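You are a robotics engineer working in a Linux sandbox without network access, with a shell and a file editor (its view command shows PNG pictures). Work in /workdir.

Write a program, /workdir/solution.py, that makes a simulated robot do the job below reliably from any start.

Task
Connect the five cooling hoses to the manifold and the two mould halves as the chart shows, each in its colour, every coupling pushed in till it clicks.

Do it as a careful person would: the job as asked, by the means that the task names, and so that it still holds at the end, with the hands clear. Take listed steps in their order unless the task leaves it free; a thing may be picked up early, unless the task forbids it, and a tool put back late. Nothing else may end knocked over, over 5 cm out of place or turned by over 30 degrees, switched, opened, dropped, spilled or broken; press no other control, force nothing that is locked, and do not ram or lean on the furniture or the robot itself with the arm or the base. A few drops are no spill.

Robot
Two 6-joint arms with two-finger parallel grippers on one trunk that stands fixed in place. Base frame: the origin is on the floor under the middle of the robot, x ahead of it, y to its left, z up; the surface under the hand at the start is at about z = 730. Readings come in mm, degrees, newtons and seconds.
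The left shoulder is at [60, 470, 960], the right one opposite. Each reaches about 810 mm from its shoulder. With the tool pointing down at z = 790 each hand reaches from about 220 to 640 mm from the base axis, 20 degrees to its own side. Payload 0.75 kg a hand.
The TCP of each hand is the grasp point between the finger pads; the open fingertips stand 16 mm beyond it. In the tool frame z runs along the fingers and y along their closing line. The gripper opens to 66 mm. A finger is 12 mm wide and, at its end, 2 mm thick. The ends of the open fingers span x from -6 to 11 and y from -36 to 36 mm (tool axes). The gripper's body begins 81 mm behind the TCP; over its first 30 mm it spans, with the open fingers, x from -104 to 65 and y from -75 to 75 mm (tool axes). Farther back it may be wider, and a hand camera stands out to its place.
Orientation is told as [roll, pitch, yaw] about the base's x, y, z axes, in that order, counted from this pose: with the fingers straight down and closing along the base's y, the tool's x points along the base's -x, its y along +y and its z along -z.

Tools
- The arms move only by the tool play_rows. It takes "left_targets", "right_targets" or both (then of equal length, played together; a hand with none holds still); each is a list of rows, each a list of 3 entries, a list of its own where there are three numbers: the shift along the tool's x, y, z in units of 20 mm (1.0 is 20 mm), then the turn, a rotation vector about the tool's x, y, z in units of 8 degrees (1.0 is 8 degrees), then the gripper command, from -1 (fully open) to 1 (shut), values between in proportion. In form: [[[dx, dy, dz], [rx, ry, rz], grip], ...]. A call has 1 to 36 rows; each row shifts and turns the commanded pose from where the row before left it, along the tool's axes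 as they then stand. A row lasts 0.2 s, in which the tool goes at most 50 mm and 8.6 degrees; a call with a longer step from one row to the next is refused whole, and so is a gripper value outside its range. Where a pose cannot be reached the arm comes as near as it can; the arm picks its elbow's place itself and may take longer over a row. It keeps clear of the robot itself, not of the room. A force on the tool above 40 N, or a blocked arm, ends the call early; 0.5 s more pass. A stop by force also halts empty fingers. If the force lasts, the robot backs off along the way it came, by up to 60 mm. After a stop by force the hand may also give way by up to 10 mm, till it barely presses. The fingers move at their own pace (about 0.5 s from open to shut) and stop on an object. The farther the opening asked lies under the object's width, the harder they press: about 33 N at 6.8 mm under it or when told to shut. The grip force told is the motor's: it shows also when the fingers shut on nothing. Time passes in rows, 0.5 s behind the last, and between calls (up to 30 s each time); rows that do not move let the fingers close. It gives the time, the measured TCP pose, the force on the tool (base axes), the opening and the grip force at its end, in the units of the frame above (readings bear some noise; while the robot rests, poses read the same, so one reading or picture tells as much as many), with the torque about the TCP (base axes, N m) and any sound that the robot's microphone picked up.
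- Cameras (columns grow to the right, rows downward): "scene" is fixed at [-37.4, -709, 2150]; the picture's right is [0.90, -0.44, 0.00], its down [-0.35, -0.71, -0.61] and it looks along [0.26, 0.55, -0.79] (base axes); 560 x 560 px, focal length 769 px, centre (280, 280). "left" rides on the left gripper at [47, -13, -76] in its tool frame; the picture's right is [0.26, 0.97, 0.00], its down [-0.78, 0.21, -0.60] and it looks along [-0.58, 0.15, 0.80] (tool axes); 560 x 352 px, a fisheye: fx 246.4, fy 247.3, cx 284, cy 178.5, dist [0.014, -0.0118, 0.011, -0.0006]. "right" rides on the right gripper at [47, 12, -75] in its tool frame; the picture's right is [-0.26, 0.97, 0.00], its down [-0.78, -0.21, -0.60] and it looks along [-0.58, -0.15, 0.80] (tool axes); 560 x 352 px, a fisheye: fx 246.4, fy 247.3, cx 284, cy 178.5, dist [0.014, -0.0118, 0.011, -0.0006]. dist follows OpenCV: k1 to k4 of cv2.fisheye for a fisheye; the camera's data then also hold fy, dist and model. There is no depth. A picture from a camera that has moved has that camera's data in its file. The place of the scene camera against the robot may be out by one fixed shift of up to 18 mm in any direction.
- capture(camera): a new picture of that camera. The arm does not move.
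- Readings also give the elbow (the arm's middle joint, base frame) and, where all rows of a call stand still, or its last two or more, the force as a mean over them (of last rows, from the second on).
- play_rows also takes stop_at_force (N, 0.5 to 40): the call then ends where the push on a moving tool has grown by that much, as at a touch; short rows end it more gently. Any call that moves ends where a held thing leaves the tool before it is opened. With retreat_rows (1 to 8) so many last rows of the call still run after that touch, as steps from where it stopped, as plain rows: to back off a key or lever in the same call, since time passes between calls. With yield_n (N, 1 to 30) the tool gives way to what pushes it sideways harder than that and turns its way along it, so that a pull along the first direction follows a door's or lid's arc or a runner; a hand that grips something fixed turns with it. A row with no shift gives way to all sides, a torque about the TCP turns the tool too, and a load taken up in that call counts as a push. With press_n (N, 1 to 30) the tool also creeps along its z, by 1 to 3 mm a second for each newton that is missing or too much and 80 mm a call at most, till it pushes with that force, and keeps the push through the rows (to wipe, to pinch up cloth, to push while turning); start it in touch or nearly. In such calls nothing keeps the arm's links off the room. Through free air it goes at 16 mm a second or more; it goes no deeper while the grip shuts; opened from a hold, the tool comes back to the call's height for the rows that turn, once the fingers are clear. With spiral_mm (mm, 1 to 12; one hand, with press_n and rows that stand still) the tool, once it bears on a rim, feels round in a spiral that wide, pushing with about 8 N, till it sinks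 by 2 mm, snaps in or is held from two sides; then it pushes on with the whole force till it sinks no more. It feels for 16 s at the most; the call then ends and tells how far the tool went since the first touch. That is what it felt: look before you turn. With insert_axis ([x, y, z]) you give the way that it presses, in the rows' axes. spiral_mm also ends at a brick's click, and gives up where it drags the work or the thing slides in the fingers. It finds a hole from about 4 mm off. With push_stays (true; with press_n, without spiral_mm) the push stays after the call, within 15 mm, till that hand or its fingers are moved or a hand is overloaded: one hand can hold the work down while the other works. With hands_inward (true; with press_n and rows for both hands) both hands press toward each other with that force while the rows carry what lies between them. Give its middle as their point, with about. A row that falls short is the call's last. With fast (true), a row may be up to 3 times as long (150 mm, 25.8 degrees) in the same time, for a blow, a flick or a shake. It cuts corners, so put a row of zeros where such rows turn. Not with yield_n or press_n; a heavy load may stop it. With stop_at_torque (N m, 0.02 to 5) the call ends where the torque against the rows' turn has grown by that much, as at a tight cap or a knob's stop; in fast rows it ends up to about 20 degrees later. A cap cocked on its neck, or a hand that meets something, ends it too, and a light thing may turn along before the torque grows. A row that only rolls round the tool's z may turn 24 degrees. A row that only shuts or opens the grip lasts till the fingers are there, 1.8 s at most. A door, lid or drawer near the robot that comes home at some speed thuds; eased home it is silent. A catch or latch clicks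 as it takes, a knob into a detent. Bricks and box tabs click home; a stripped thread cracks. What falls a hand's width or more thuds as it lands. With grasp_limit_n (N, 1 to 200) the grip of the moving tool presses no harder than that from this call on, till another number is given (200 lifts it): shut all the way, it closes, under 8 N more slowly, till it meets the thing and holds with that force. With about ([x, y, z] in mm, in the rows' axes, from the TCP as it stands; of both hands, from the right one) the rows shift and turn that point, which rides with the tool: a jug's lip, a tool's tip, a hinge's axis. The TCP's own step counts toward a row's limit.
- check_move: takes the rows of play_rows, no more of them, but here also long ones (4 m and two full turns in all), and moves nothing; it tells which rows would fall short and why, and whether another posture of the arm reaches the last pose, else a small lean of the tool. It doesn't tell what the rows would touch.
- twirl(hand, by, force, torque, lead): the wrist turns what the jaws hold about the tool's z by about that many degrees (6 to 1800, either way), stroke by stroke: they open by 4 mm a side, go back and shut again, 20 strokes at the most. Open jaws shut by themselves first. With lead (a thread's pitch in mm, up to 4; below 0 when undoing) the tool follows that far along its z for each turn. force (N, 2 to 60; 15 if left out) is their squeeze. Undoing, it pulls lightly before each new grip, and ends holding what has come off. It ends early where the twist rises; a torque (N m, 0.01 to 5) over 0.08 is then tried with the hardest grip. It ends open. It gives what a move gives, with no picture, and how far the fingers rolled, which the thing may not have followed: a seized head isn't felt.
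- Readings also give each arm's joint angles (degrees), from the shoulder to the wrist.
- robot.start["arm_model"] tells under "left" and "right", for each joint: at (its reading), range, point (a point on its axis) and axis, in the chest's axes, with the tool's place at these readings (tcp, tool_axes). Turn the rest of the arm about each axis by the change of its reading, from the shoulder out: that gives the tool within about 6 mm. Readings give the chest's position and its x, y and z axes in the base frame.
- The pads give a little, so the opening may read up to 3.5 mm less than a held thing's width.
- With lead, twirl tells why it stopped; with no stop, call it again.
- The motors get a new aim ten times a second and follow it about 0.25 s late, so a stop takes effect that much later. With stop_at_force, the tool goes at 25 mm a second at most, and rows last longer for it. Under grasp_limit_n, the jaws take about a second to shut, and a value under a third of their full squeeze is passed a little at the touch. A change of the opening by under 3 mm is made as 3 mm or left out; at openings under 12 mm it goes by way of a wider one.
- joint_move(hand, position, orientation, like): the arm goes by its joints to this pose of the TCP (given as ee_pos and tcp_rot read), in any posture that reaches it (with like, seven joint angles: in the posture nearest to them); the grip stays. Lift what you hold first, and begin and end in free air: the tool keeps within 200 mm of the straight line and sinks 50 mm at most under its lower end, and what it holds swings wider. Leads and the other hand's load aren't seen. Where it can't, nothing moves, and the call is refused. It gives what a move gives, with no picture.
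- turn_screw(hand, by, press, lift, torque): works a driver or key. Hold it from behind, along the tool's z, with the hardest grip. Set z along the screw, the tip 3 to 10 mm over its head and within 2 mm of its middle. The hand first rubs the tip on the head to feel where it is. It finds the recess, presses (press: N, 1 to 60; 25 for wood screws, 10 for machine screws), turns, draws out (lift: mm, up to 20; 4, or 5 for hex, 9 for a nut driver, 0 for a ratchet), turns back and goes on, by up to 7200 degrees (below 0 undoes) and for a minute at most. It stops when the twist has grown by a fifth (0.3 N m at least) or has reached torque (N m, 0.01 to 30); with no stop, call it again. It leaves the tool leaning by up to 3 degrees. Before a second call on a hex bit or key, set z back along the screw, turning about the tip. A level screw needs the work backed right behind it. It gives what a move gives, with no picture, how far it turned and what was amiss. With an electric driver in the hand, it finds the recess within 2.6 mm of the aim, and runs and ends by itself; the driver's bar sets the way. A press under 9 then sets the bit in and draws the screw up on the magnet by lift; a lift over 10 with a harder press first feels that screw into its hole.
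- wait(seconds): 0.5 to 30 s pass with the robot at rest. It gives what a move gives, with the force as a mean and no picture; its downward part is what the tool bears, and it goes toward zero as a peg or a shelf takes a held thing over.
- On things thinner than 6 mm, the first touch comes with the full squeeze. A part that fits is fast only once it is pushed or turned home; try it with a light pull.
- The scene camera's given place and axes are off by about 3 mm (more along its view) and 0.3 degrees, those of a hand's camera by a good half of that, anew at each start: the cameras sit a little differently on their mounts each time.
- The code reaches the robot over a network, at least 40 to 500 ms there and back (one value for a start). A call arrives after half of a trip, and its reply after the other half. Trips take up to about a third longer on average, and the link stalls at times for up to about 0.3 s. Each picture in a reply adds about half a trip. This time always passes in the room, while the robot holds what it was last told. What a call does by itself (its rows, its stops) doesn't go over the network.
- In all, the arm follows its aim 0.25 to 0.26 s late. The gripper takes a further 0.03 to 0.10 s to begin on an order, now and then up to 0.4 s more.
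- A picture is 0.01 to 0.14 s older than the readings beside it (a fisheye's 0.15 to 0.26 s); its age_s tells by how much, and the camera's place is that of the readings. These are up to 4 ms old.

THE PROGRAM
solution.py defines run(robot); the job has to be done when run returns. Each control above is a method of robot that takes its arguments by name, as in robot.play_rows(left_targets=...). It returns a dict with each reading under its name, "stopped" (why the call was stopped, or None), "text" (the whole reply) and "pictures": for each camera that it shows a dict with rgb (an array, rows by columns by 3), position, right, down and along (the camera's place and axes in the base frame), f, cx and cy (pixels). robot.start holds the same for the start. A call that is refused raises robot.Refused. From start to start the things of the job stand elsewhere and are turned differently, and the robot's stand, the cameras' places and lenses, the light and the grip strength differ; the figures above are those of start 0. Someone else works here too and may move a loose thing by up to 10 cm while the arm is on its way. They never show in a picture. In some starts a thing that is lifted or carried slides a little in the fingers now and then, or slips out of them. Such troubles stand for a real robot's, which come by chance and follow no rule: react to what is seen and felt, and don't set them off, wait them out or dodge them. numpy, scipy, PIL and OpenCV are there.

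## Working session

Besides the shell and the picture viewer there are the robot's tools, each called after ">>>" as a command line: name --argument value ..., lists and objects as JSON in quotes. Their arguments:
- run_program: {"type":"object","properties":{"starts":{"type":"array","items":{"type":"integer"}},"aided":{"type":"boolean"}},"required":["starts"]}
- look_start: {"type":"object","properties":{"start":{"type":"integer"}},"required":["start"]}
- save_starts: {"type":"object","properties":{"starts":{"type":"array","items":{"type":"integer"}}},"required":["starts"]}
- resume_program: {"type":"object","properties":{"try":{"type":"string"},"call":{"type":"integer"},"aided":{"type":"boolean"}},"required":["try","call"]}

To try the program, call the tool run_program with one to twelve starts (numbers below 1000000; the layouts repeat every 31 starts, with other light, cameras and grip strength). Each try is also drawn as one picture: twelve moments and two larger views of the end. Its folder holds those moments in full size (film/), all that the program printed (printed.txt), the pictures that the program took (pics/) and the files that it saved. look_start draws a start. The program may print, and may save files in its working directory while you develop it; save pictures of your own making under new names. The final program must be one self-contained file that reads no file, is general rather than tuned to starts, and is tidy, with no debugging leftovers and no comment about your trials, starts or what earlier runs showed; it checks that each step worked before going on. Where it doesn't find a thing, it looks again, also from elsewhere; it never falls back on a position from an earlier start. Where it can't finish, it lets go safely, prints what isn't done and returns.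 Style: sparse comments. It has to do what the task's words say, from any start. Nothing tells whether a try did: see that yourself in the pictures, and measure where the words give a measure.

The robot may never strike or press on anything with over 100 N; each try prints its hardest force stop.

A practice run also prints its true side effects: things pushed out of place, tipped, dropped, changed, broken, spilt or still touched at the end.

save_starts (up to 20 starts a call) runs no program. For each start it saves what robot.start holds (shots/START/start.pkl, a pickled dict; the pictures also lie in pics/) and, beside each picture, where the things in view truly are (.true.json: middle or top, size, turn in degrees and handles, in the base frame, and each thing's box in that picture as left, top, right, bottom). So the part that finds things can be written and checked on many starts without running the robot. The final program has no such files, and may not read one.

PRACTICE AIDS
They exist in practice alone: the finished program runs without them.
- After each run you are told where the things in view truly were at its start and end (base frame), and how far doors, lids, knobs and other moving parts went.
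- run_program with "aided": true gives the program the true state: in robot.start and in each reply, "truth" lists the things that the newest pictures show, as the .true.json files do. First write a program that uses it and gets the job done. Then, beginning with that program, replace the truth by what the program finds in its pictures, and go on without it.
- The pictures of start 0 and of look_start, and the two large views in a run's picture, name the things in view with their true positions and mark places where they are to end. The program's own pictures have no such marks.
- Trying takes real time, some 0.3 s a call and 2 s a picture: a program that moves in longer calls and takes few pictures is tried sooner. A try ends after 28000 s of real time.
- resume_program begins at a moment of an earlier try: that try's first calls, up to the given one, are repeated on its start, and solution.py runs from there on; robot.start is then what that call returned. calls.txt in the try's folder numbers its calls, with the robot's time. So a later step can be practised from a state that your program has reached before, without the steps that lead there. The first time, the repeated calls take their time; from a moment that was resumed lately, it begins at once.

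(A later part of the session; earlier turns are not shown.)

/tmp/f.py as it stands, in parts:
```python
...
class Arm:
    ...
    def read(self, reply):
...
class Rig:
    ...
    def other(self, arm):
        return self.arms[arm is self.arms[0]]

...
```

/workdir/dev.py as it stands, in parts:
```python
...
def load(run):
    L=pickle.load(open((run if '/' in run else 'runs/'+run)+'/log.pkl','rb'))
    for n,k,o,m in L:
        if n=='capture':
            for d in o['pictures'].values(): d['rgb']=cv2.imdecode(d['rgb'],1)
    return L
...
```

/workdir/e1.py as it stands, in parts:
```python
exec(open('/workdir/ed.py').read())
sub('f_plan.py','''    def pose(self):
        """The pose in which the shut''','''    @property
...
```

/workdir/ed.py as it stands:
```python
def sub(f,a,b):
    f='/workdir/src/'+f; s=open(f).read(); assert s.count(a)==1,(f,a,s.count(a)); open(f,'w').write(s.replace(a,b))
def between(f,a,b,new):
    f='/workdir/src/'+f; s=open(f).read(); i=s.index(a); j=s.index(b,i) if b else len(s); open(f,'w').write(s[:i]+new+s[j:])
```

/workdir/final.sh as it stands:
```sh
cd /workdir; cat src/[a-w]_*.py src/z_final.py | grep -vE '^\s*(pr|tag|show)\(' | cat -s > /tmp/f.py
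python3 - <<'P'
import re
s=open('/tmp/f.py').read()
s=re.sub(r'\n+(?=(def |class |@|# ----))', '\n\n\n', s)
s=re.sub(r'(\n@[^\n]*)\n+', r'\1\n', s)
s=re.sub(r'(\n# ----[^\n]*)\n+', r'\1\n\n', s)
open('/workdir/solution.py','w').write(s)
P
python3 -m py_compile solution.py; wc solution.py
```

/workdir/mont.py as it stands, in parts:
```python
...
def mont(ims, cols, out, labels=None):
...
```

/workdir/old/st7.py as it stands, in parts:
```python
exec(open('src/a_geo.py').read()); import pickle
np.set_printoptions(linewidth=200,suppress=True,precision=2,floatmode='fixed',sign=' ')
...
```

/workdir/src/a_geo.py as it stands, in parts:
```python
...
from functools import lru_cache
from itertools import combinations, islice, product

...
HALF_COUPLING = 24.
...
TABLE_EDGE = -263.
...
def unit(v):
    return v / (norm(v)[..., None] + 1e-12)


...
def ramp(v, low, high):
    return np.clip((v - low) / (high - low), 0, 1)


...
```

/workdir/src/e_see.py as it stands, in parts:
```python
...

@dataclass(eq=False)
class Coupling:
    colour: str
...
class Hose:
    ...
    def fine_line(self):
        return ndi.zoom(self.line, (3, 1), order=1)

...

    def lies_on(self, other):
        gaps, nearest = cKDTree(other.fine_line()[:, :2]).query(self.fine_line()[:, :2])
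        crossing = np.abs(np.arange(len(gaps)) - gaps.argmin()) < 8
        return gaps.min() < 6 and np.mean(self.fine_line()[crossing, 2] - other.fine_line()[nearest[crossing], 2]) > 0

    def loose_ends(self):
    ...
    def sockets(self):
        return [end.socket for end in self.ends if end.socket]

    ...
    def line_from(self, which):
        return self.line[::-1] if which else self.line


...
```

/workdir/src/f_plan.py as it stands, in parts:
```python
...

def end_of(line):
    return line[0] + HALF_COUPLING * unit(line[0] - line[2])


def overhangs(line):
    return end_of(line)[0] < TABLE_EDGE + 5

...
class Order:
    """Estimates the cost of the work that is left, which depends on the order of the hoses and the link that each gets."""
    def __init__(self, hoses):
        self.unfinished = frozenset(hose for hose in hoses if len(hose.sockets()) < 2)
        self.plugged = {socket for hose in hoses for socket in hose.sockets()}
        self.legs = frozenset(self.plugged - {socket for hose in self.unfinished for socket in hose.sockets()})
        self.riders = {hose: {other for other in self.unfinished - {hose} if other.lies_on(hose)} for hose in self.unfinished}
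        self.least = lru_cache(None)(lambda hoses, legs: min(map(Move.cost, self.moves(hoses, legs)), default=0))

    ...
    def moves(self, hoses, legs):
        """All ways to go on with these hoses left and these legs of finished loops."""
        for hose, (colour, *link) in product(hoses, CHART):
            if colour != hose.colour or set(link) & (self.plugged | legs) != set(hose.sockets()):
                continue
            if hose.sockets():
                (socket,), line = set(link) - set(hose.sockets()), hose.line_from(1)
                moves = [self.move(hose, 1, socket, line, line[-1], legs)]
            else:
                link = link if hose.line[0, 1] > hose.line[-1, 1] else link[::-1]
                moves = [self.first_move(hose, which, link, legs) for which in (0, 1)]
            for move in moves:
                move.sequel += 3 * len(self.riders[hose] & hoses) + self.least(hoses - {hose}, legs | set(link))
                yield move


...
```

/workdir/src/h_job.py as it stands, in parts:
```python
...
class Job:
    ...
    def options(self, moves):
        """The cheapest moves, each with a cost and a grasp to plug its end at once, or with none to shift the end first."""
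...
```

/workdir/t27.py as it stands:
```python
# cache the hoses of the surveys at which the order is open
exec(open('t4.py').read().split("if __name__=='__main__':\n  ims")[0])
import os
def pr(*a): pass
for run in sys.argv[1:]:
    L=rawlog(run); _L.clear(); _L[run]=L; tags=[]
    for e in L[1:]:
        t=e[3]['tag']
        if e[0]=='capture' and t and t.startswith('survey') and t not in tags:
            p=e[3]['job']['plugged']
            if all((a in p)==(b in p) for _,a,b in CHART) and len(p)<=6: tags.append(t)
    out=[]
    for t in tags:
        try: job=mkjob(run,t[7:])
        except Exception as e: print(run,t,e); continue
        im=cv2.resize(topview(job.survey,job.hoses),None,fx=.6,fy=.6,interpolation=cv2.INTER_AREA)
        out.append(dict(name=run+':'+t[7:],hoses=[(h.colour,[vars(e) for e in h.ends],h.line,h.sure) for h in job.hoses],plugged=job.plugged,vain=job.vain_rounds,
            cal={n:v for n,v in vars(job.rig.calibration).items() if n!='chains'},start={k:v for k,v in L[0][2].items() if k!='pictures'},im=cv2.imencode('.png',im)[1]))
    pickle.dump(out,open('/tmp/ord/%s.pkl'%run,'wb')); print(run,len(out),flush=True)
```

```bash
cd /workdir && (OMP_NUM_THREADS=1 timeout 400 python3 t27.py 037_start110 037_start105 036_start65 036_start71 036_start73 > /tmp/a.txt 2>&1 &) ; OMP_NUM_THREADS=1 timeout 400 python3 t27.py 036_start74 036_start75 036_start76 036_start77 > /tmp/b.txt 2>&1; 
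python3 - <<'P'
exec(open('/workdir/ed.py').read())
sub('e_see.py','''    def lies_on(self, other):
        gaps, nearest = cKDTree(other.fine_line()[:, :2]).query(self.fine_line()[:, :2])
        crossing = np.abs(np.arange(len(gaps)) - gaps.argmin()) < 8
        return gaps.min() < 6 and np.mean(self.fine_line()[crossing, 2] - other.fine_line()[nearest[crossing], 2]) > 0
''','''    def upset_by(self, other):
        """The cost of moving another hose that crosses this one: high if this one lies on top and near the table's edge."""
        line, across = self.fine_line(), other.fine_line()
        gaps, nearest = cKDTree(across[:, :2]).query(line[:, :2])
        crossing = np.abs(np.arange(len(gaps)) - gaps.argmin()) < 8
        on_top = np.mean(line[crossing, 2] - across[nearest[crossing], 2]) > 0
        near_edge = ramp(min(end_of(line)[0], end_of(line[::-1])[0]), TABLE_EDGE + 65, TABLE_EDGE + 15)
        return (gaps.min() < 6) * (3 * on_top + near_edge * (4 + 10 * on_top))
''')
sub('f_plan.py','''        self.riders = {hose: {other for other in self.unfinished - {hose} if other.lies_on(hose)} for hose in self.unfinished}
''','''        self.upsets = {(hose, other): other.upset_by(hose) for hose, other in permutations(self.unfinished, 2)}
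''')
sub('f_plan.py','''            for move in moves:
                move.sequel += 3 * len(self.riders[hose] & hoses) + self.least(hoses - {hose}, legs | set(link))
''','''            rest = hoses - {hose}
            for move in moves:
                move.sequel += sum(self.upsets[hose, other] for other in rest) + self.least(rest, legs | set(link))
''')
sub('a_geo.py','import combinations, islice, product','import combinations, islice, permutations, product')
sub('f_plan.py','''def end_of(line):
    return line[0] + HALF_COUPLING * unit(line[0] - line[2])


''','')
sub('e_see.py','''@dataclass(eq=False)
class Hose:''','''def end_of(line):
    return line[0] + HALF_COUPLING * unit(line[0] - line[2])


@dataclass(eq=False)
class Hose:''')
P
cat > t28.py <<'P'
exec(open('dev.py').read())
def pr(*a): pass
def tag(n): return ''
new=Hose.upset_by
def old(self,other):
    gaps, nearest = cKDTree(other.fine_line()[:, :2]).query(self.fine_line()[:, :2])
    crossing = np.abs(np.arange(len(gaps)) - gaps.argmin()) < 8
    return 3*(gaps.min() < 6 and np.mean(self.fine_line()[crossing, 2] - other.fine_line()[nearest[crossing], 2]) > 0)
def decide(job):
    order=Order(job.hoses); moves=list(order.moves(order.unfinished,order.legs))
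    pressing=([m for m in moves if m.hose.sockets()],[m for m in moves if m.hose.line[:,0].max()>5],[m for m in moves if m.hose.line[:,0].min()<TABLE_EDGE+18])
    for g in (*pressing,moves):
        o=sorted(job.options(g),key=lambda o:o[0])
        if o:
            c,m,gr=o[0]; return (m.hose.colour,tuple(np.int32(m.hose.line_from(m.which)[0,:2]).tolist()),m.socket,gr and gr.arm.side),round(c,1),order
    return None,0,order
ims=[];names=[];n=0
for f in sorted(glob.glob('/tmp/ord/*.pkl')):
  for d in pickle.load(open(f,'rb')):
    class R: start=d['start']
    job=Job(R); vars(job.rig.calibration).update(d['cal']); job.plugged|=d['plugged']; job.vain_rounds=d['vain']
    job.hoses=[Hose(c,[Coupling(**e) for e in es],l,s) for c,es,l,s in d['hoses']]; n+=1
    Hose.upset_by=old; u0=Order(job.hoses).upsets; Hose.upset_by=new; u1=Order(job.hoses).upsets
    if all(abs(u0[k]-u1[k])<.3 for k in u0): continue
    Hose.upset_by=old; a=decide(job); Hose.upset_by=new; b=decide(job)
    print(d['name'],'same' if a[0]==b[0] else 'CHANGED',a[:2],b[:2] if a[0]!=b[0] else b[1],flush=True)
    if a[0]!=b[0]: ims.append(cv2.imdecode(d['im'],1)); names.append(d['name'])
print(n); mont(ims,3,'v/a.png',names)
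P
sleep 45; cat /tmp/a.txt /tmp/b.txt
```

```text
037_start110 5
037_start105 5
036_start65 5
036_start71 1
036_start73 5
036_start74 4
036_start75 4
036_start76 4
036_start77 5
```

```bash
cd /workdir && time python3 t28.py
```

```text
031_start33:1 same (('yellow', (-108, -485), 'E', 'right'), np.float64(17.1)) 19.3
031_start33:3 same (('red', (-93, 25), 'B', 'left'), np.float64(17.7)) 17.8
031_start33:6 CHANGED (('blue', (-171, -443), 'C', 'left'), np.float64(21.9)) (('red', (-106, -486), 'F', 'right'), np.float64(24.2))
031_start34:1 same (('yellow', (-55, -451), 'E', 'left'), np.float64(22.1)) 24.3
031_start34:6 same (('red', (-162, 5), 'B', 'left'), np.float64(10.5)) 11.3
031_start34:10 same (('blue', (-193, -478), 'C', 'right'), np.float64(9.7)) 10.4
031_start52:1 same (('yellow', (-78, -392), 'E', 'left'), np.float64(30.9)) 31.8
031_start52:4 same (('red', (-58, -458), 'F', None), np.float64(22.1)) 23.1
031_start52:5 same (('red', (-110, -503), 'F', 'right'), np.float64(17.0)) 18.0
031_start52:7 same (('red', (-124, -10), 'B', 'left'), np.float64(20.9)) 21.8
031_start59:1 same (('yellow', (-66, -317), 'E', 'left'), np.float64(22.0)) 23.8
031_start59:11 same (('blue', (-140, -384), 'C', None), np.float64(20.1)) 21.8
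033_start35:10 same (('blue', (-81, -139), '2', 'left'), np.float64(10.2)) 12.3
033_start48:1 same (('yellow', (-49, -429), 'E', 'left'), np.float64(19.4)) 19.4
033_start48:4 same (('blue', (-228, -320), 'C', 'left'), np.float64(22.7)) 26.2
033_start48:6 CHANGED (('red', (-161, -394), 'F', 'left'), np.float64(22.8)) (('blue', (-192, -137), 'A', 'left'), np.float64(27.8))
033_start48:9 same (('red', (-268, -457), '3', None), np.float64(35.0)) 47.2
035_start51:5 same (('red', (-84, -483), 'F', 'right'), np.float64(19.2)) 19.5
035_start79:1 same (('yellow', (-49, -428), 'E', 'left'), np.float64(19.6)) 19.6
035_start79:5 same (('blue', (-227, -313), 'C', 'left'), np.float64(21.8)) 25.2
035_start79:7 CHANGED (('red', (-162, -390), 'F', 'left'), np.float64(20.6)) (('blue', (-190, -138), 'A', 'left'), np.float64(25.2))
035_start79:10 same (('red', (-251, -454), '3', None), np.float64(40.8)) 41.5
036_start64:1 same (('yellow', (-107, -486), 'E', 'right'), np.float64(19.5)) 20.2
036_start64:3 same (('red', (-92, 28), 'B', 'left'), np.float64(18.1)) 18.1
036_start64:6 same (('blue', (-172, -452), 'C', 'left'), np.float64(18.9)) 21.4
036_start65:8 same (('blue', (-192, -478), 'C', 'right'), np.float64(12.5)) 13.0
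036_start76:1 same (('yellow', (-250, -325), 'E', 'left'), np.float64(18.3)) 21.8
036_start76:4 same (('red', (-18, -578), 'F', 'right'), np.float64(13.0)) 14.5
036_start76:6 same (('red', (-106, 4), 'B', 'left'), np.float64(14.6)) 16.2
036_start76:8 CHANGED (('blue', (-179, -107), '2', 'left'), np.float64(15.5)) (('blue', (-139, 70), 'A', 'left'), np.float64(16.2))
037_start110:0 same (('yellow', (-45, -427), 'E', 'left'), np.float64(19.5)) 19.5
037_start110:1 same (('yellow', (-48, -424), 'E', 'left'), np.float64(19.4)) 19.4
037_start110:3 CHANGED (('red', (-160, -393), 'F', 'left'), np.float64(22.3)) (('blue', (-230, -315), 'C', 'left'), np.float64(26.0))
037_start110:5 same (('blue', (-197, -136), 'A', 'left'), np.float64(22.3)) 25.3
037_start110:7 CHANGED (('red', (-163, -393), 'F', 'left'), np.float64(13.6)) (('red', (-98, -69), 'B', 'left'), np.float64(17.7))
142
real	1m52.124s
user	1m52.179s
sys	0m0.088s
```

```bash
cd /workdir && sh final.sh && python3 lint.py; cat src/b_view.py src/c_cal.py; sed -n 1,130p src/e_see.py
```

```text
 1798 10924 88185 solution.py
unused arg _in_sight seen
unused arg _colours covers

# ---------------------------------------------------------------- pictures

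class View:
    """A hand camera's picture, its colour maps and where it was taken."""

    def __init__(self, data, tool, opening):
        self.f = np.array([data['f'], data.get('fy', data['f'])], float)
        self.c = np.array([data['cx'], data['cy']], float)
        self.k = data['dist']
        axes = Rotation.from_matrix(np.array([data['right'], data['down'], data['along']]).T).as_matrix()
        self.mount = (data['position'] - tool[0]) @ tool[1], tool[1].T @ axes
        self.p, self.R = self.mount
        height, width = data['rgb'].shape[:2]
        self.grid = np.dstack(np.meshgrid(np.arange(width), np.arange(height))).astype(np.int16)
        self.free = self._free_of_fingers(opening)
        self._colour_maps(data['rgb'])

    def _bend(self, t):
        t2, k = t * t, self.k
        return 1 + t2 * (k[0] + t2 * (k[1] + t2 * (k[2] + t2 * k[3])))

    def pixels(self, Q):
        r = np.hypot(Q[..., 0], Q[..., 1]) + 1e-9
        t = np.minimum(np.arctan2(r, Q[..., 2]), 1.6)
        return Q[..., :2] * (t * self._bend(t) / r)[..., None] * self.f + self.c

    def project(self, points):
        return self.pixels((points - self.p) @ self.R)

    def rays(self, uv):
        x = (uv - self.c) / self.f
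        t = r = norm(x) + 1e-9
        for _ in range(3):
            t = r / self._bend(t)
        return np.concatenate([x * (np.sin(t) / r)[..., None], np.cos(t)[..., None]], -1) @ self.R.T

    def on_level(self, uv, height):
        d = self.rays(uv)
        return self.p + d * ((height - self.p[2]) / np.minimum(d[..., 2:], -1e-3))

    def _free_of_fingers(self, opening):
        hidden = (norm((self.grid - self.c) / self.f) > 1.09).astype(np.uint8)
        for finger in np.round(self.project(finger_points(opening))).astype(np.int32):
            for a, b in zip(finger, finger[1:]):
                cv2.fillConvexPoly(hidden, cv2.convexHull(np.vstack([a, b])), 1)
        return cv2.dilate(hidden, cv2.getStructuringElement(cv2.MORPH_ELLIPSE, (11, 11))) == 0

    def _colour_maps(self, rgb):
        """How red, blue and yellow each pixel is, with the greys balanced. Brass counts as yellow."""
        image = cv2.GaussianBlur(rgb.astype(np.float32), (0, 0), .6)
        some = image[::3, ::3][self.free[::3, ::3]]
        grey = some[(some.max(1) < 245) & (some.min(1) > 50) & (some.min(1) > .72 * some.max(1))]
        if len(grey) > 200:
            image *= 1 / np.median(grey / grey.mean(1, keepdims=True), 0)
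        r, g, b = cv2.split(image)
        self.light = np.maximum(np.maximum(r, g), b)
        scale = self.light + 25
        hue = (g - b) / np.maximum(r - b, 8)
        warm = ramp((r - b) / scale, .1, .42) * ramp(hue, 1.7, 1.3)
        golden = ramp(hue, .25, .5)
        blue = ramp((b - r) / scale, .12, .42) * ramp((b - g) / scale, 0, .1)
        maps = np.dstack([warm * (1 - golden), blue, warm * golden])
        filled = cv2.morphologyEx(maps, cv2.MORPH_CLOSE, cv2.getStructuringElement(cv2.MORPH_ELLIPSE, (9, 9)))
        self.maps = np.where(rgb.max(2, keepdims=True) > 245, filled, maps)
        self.gold = (np.minimum(r, g) - b) / scale

    def mind_blocks(self):
        """Notes how far off the blocks are at each pixel, and how well each colour can be told there."""
        steps = 1 / (self.rays(self.grid[::2, ::2]) + 1e-9)
        depth, painted = np.full(steps.shape[:2], 2000.), np.zeros(steps.shape)
        for paint, low, high in BLOCKS:
            a, b = (low - self.p) * steps, (high - self.p) * steps
            near, far = np.minimum(a, b).max(-1), np.maximum(a, b).min(-1)
            hit = (0 < near) & (near < np.minimum(far, depth))
            depth[hit], painted[hit] = near[hit], [paint == colour for colour in COLOURS]
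        size = self.light.shape[::-1]
        self.depth = cv2.resize(cv2.erode(depth, np.ones((3, 3))).astype(np.float32), size)
        painted = cv2.resize(cv2.dilate(painted, np.ones((7, 7))).astype(np.float32), size)
        self.plain = 1 - painted
        return self

    def rings(self):
        """Brass rings in the picture: middle, long diameter and the paint around them."""
        contours, tree = cv2.findContours((self.gold > .2).astype(np.uint8), cv2.RETR_CCOMP, cv2.CHAIN_APPROX_NONE)
        ellipses = [fitted_ellipse(c) for c in contours]
        found = []
        for ellipse, (_, _, _, parent) in zip(ellipses, tree[0] if contours else ()):
            if ellipse is None or (parent >= 0 and ellipses[parent] is not None):
                continue
            middle, axes = ellipse
            if parent >= 0:
                axes = axes * 1.9
            turns = heading(np.arange(0, 360, 30))[:, :2] @ axes
            inside, rim = sample(self.light, middle[None])[0], sample(self.light, middle + .75 * turns)
            if inside > .75 * np.percentile(rim, 70) or np.mean(sample(self.gold, middle + .75 * turns) > .12) < .7:
                continue
            red, blue = np.mean(sample(self.maps, middle + 1.45 * turns) > .5, 0)[:2]
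            paint = 'grey' if max(red, blue) < .4 else 'red' if red > blue else 'blue'
            found.append((middle, 2 * norm(axes).max(), paint))
        return found


def fitted_ellipse(contour):
    if len(contour) < 20:
        return None
    middle, (short, long), turn = cv2.fitEllipse(contour)
    if short < 3 or short < .35 * long or abs(cv2.contourArea(contour) / (np.pi * short * long / 4) - 1) > .06:
        return None
    return np.array(middle), heading([turn, turn + 90])[:, :2] * [[short / 2 + .4], [long / 2 + .4]]


def sample(image, uv):
    """Bilinear values of an image at pixels; zero outside it."""
    flat = uv.reshape(-1, 2).astype(np.float32)
    padded = np.pad(flat, ((0, -len(flat) % 256), (0, 0))).reshape(-1, 256, 2)
    values = cv2.remap(image, padded, None, cv2.INTER_LINEAR)
    return values.reshape(-1, *image.shape[2:])[:len(flat)].reshape(uv.shape[:-1] + image.shape[2:])


# ---------------------------------------------------------------- where the arms truly are

class Calibration:
    """Kalman filter on the socket rings for the mould's place and each arm's errors.

    An arm has lasting joint offsets, offsets that fade as its posture changes, and a camera mount.
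    """
    LASTING = np.radians([1, 1, 1, 2.5, 2.5, 4])
    FADING = np.radians([.2, .3, .3, .4, .4, .5])
    MOUNT = np.r_[np.radians([.15] * 3), [1.2] * 3]
    RINGS = np.array(list(SOCKETS.values()))

    def __init__(self, chains):
        self.chains = chains
        self.x = np.zeros(40)
        self.x[2] = TABLE_HEIGHT
        self.P = np.diag(np.r_[60, 60, 4, np.radians(4), np.tile(np.r_[self.LASTING, self.FADING, self.MOUNT], 2)] ** 2)
        self.found = False
        self.seen_at = {side: chains[side].at for side in SIDES}

    @staticmethod
    def part(side, which):
        first = 4 + 18 * SIDES.index(side) + 6 * which
        return np.arange(first, first + 6)

    def kept(self, side, q):
        return np.exp(-np.abs(q - self.seen_at[side]).max() / np.radians(20))

    def offsets(self, side, q, x=None):
        x = self.x if x is None else x
        return x[self.part(side, 0)] + x[self.part(side, 1)] * self.kept(side, q)

    def to_base(self, p, R):
        turn = rot(UP * self.x[3])
        return p @ turn.T + self.x[:3], turn @ R

    def tool(self, side, q, x=None):
        x = self.x if x is None else x
        p, R = self.chains[side].fk(q + self.offsets(side, q, x))
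        turn = rot(UP * x[3])
        return (p - x[:3]) @ turn, turn.T @ R

    def place(self, view, side, q, x=None):
        x = self.x if x is None else x
        p, R = view.tool = self.tool(side, q, x)
        mount = x[self.part(side, 2)]
        view.p, view.R = p + R @ (view.mount[0] + mount[3:]), R @ rot(mount[:3]) @ view.mount[1]
        return view

    def observe(self, view, side, q, taken):
        """Learns from the rings of the empty sockets in a picture and places it. Gives the sockets seen."""
        fading, keep = self.part(side, 1), .9 * self.kept(side, q)
        self.x[fading] *= keep
        self.P[fading] *= keep
        self.P[:, fading] *= keep
        self.P[fading, fading] += (1 - keep ** 2) * self.FADING ** 2
        self.seen_at[side] = q
        rings, pairs = view.rings(), {}
        if self.found or self._first_guess(self.place(view, side, q), rings):
            x = self.x
            for _ in range(4):
                pixels, H = self._linearise(view, side, q, x)
                pixels = pixels + H @ (self.x - x)
                pairs = self._match(view, rings, pixels, H, taken)
                if not pairs:
                    break
                H = H[list(pairs)].reshape(-1, len(x))
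                gain = self.P @ H.T @ np.linalg.inv(H @ self.P @ H.T + np.eye(len(H)) * .7 ** 2)
                x = self.x + gain @ np.ravel([rings[i][0] - pixels[j] for j, i in pairs.items()])
            if pairs:
                self.x, self.P = x, self.P - gain @ H @ self.P
                self.P = (self.P + self.P.T) / 2
                self.found = True
        self.place(view, side, q)
        return [list(SOCKETS)[j] for j in pairs]

    def _first_guess(self, view, rings):
        """Places the mould roughly by two rings on the same half of the manifold."""
        for a, b in combinations(rings, 2):
            if a[2] == b[2] != 'grey':
                p, q = view.on_level(np.array([a[0], b[0]]), SOCKET_HEIGHT)
                if abs(abs(p[1] - q[1]) - 44) < 14 and abs(p[0] - q[0]) < 20:
                    self.x[:2] += ((p + q) / 2 - self.RINGS[SOCKET_PAINT.index(a[2])] + 22 * LEFT)[:2]
                    return True
        return False

    def _linearise(self, view, side, q, x):
        H = np.zeros((len(self.RINGS), 2, len(x)))
        pixels = self.place(view, side, q, x).project(self.RINGS)
        for i in np.r_[0:4, self.part(side, 0), self.part(side, 2)]:
            H[..., i] = (self.place(view, side, q, x + 1e-4 * np.eye(len(x))[i]).project(self.RINGS) - pixels) / 1e-4
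        H[..., self.part(side, 1)] = H[..., self.part(side, 0)]
        self.place(view, side, q, x)
        return pixels, H

    def _match(self, view, rings, pixels, H, taken):
        """The jointly most likely pairing of sockets with rings, if it is clearly the best."""
        size = 2 * RING_RADIUS * view.f[0] / norm(self.RINGS - view.p)
        allowed = [(j, i) for j, socket in enumerate(SOCKETS) for i, ring in enumerate(rings)
                   if socket not in taken and ring[2] == SOCKET_PAINT[j] and .75 < ring[1] / size[j] < 1.45]
        H = H.reshape(-1, len(self.x))
        options = {}
        for seed in allowed:
            mean, cov = pixels.ravel().copy(), H @ self.P @ H.T + np.eye(len(H)) * .8 ** 2
            pairs, gain, left = {}, 0., [seed]
            while left:
                misses = [rings[i][0] - mean[2 * j:2 * j + 2] for j, i in left]
                spreads = [cov[2 * j:2 * j + 2, 2 * j:2 * j + 2] for j, _ in left]
                costs = [miss @ np.linalg.solve(S, miss) for miss, S in zip(misses, spreads)]
                n = int(np.argmin(costs))
                if costs[n] > 20:
                    break
                j, pairs[left[n][0]] = left[n]
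                gain += 11 - costs[n] / 2 - np.log(np.linalg.det(spreads[n])) / 2
                K = cov[:, 2 * j:2 * j + 2] @ np.linalg.inv(spreads[n])
                mean, cov = mean + K @ misses[n], cov - K @ cov[2 * j:2 * j + 2]
                left = [(j, i) for j, i in allowed if j not in pairs and i not in pairs.values()]
            options[frozenset(pairs.items())] = gain
        ranked = sorted(options, key=options.get, reverse=True)
        if not ranked or options[ranked[0]] < 5:
            return {}
        rivals = [options[other] for other in ranked[1:] if not other & ranked[0]]
        return {} if rivals and rivals[0] > options[ranked[0]] - 4 else dict(ranked[0])

# ---------------------------------------------------------------- couplings

@dataclass(eq=False)
class Coupling:
    colour: str
    centre: np.ndarray
    axis: np.ndarray
    match: float = 1.
    socket: str = None

    def at(self, along):
        return self.centre + np.multiply.outer(along, self.axis)

    def echoes(self, other):
        """Whether this is only another coupling, taken to be at a wrong depth."""
        gap = self.centre - other.centre
        return norm(gap) < 13 or norm(gap) < 32 and gap[2] > 7

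    def is_near(self, other, distance, degrees):
        return norm(self.centre - other.centre) < distance and self.axis @ other.axis > np.cos(np.radians(degrees))


def seated_in(socket):
    return Coupling(COLOUR_AT[socket], SOCKETS[socket] - SEATED * AHEAD, AHEAD, socket=socket)


class CouplingFit:
    """Fits the outline of a coupling to the pixels around a guess, in one picture or several."""
    # Tip, sleeve, collar, ferrule and hose: their ends along the axis, their radius and whether they are brass.
    PARTS = ((12, 24, 4.1, 1), (-12, 12, 7.8, 0), (-16, -12, 6.4, 1), (-24, -16, 5, 1), (-60, -24, 4, 0))
    POWERS = (1, 2, 1, 1, 1)

    def __init__(self, views, guess, margin=10., blur=1.):
        self.guess, self.bloom = guess, 0.
        own = COLOURS.index(guess.colour)
        rows = [np.zeros((0, 10))]
        for view in views:
            distance = norm(guess.centre - view.p)
            pixel = distance / view.f[0]
            stride = max(1, int(blur / pixel))
            ends = view.project(guess.at([-32 - margin, 26 + margin]))
            low = np.maximum(ends.min(0) - (9 + margin) / pixel, 0).astype(int)
            high = np.maximum(ends.max(0) + (9 + margin) / pixel, 0).astype(int)
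            window = np.s_[low[1]:high[1]:stride, low[0]:high[0]:stride]
            rays, maps = view.rays(view.grid[window].reshape(-1, 2)), view.maps[window].reshape(-1, 3)
            seen, plain = maps[:, [own, BRASS]], view.plain[window].reshape(-1, 3)
            covered = np.delete(maps * plain, [own, BRASS], 1).max(1)
            weight = self._in_sight(view.free[window].ravel(), seen) * np.maximum(plain[:, own], seen[:, 1]) * (1 - .9 * covered)
            weight = weight * (view.depth[window].ravel() > distance - 12) * (stride * pixel) ** 2 * min(1, 260 / distance) ** 2
            s, t, _ = self._polar(view.p, rays, guess.centre, guess.axis)
            keep = (weight > 0) & (t < 9 + margin) & (s > -32 - margin) & (s < 30 + margin)
            rows.append(np.c_[np.tile(view.p, (len(rays), 1)), rays, seen, weight, np.full(len(rays), pixel)][keep])
        rows = np.vstack(rows)
        self.origins, self.rays, self.seen = rows[:, :3], rows[:, 3:6], rows[:, 6:8]
        self.weight, self.blur = rows[:, 8], np.hypot(rows[:, 9], blur)
        self.colours = (np.ones((2, 2)) if own == BRASS else np.eye(2))[[part[3] for part in self.PARTS]]

    def _in_sight(self, free, seen):
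        return free

    def _colours(self, covers):
        return self.colours

    @staticmethod
    def _polar(origins, rays, centre, axis):
        """Where rays pass an axis: how far along it, how far off it, and the cosine between them."""
        offset, cosine = origins - centre, rays @ axis
        sine2 = np.maximum(1 - cosine ** 2, .02)
        along = (offset @ axis - cosine * (offset * rays).sum(-1)) / sine2
        return along, np.abs((offset * cross(rays, axis)).sum(-1)) / np.sqrt(sine2), cosine

    def _draw(self, centre, axis, blur):
        s, t, cosine = self._polar(self.origins, self.rays, centre, axis)
        t, sine = np.maximum(t - self.bloom, 0), np.sqrt(np.maximum(1 - cosine ** 2, .02))
        covers = []
        for back, front, radius, _ in self.PARTS:
            inside = np.minimum(s - back, front - s) * sine + np.sqrt(np.maximum(radius ** 2 - t ** 2, 0)) * np.abs(cosine)
            covers.append(ramp(radius - t, -blur, blur) * ramp(inside, -blur, blur))
        covers = np.array(covers)
        clear = 1 - covers + 1e-6
        before = np.where(cosine < 0, np.cumprod(clear, 0), np.cumprod(clear[::-1], 0)[::-1]) / clear
        return covers * before, s, t

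    def _misses(self, centre, axis, blur):
        covers = self._draw(centre, axis, blur)[0]
        return ((covers.T @ self._colours(covers) - self.seen) * np.sqrt(self.weight)[:, None]).ravel()

    def solve(self, spread, turn_spread, axes=np.eye(3)):
        """The best fit, held to the guess by spreads along the given axes and in yaw and rise."""
        guess = self.guess
        side = unit(cross(axes[:, 2], guess.axis))
        turns = np.radians([side, cross(guess.axis, side)])
        prior, steps = np.diag(2 / np.r_[spread, turn_spread] ** 2), np.array([.3, .3, .3, 1, 1])

        def placed(x):
            return guess.centre + axes @ x[:3], unit(guess.axis + x[3:] @ turns)

        x = np.zeros(5)
        for widen in (3, 1.2, 0):
            for _ in range(8):
                misses = self._misses(*placed(x), self.blur + widen)
                J = np.array([self._misses(*placed(x + step), self.blur + widen) - misses for step in np.diag(steps)]).T / steps
                change = np.linalg.solve(J.T @ J + prior, J.T @ misses + prior @ x)
                x = x - np.clip(change, -15 * steps, 15 * steps)
                if np.abs(change / steps).max() < .4 + widen / 2:
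                    break
        centre, axis = placed(x)
        return replace(guess, centre=centre, axis=axis, match=self.match(centre, axis))

    def match(self, centre, axis):
        """From 0 to 1: how well the tip, the wide sleeve, the ferrule and the hose are all there."""
        (tip, sleeve, collar, ferrule, hose), s, t = self._draw(centre, axis, self.blur)
        own, brass = self.seen.T
        beyond = (1 - tip - sleeve) * ramp(s, 25, 28) * ramp(t, 5, 3)

        def share(part, there, prior):
            part = part ** 2 * self.weight
            return (part @ there + 6 * prior) / (part.sum() + 6)

        shares = [share(tip, brass, .5) / .65, share(sleeve * (t > 4.5), own, .4) / .75,
                  share(collar + ferrule, brass, .4) / .55, share(hose * (s > -36), own, .6) / .75,
                  share(beyond, 1 - .7 * own, .8) / .95]
        return float(np.prod(np.minimum(shares, 1) ** self.POWERS) + .01 * np.sum(shares))


class HeldFit(CouplingFit):
    """The same for a coupling between the fingers. Its tip mirrors the block ahead, and so may have any colour."""
    POWERS = (0, 2, 1, 1, 1)

    def _in_sight(self, free, seen):
```

```bash
cd /workdir && cp solution.py old/final_1220.py && cp -r src old/src_1220
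```

```text
(no output)
```

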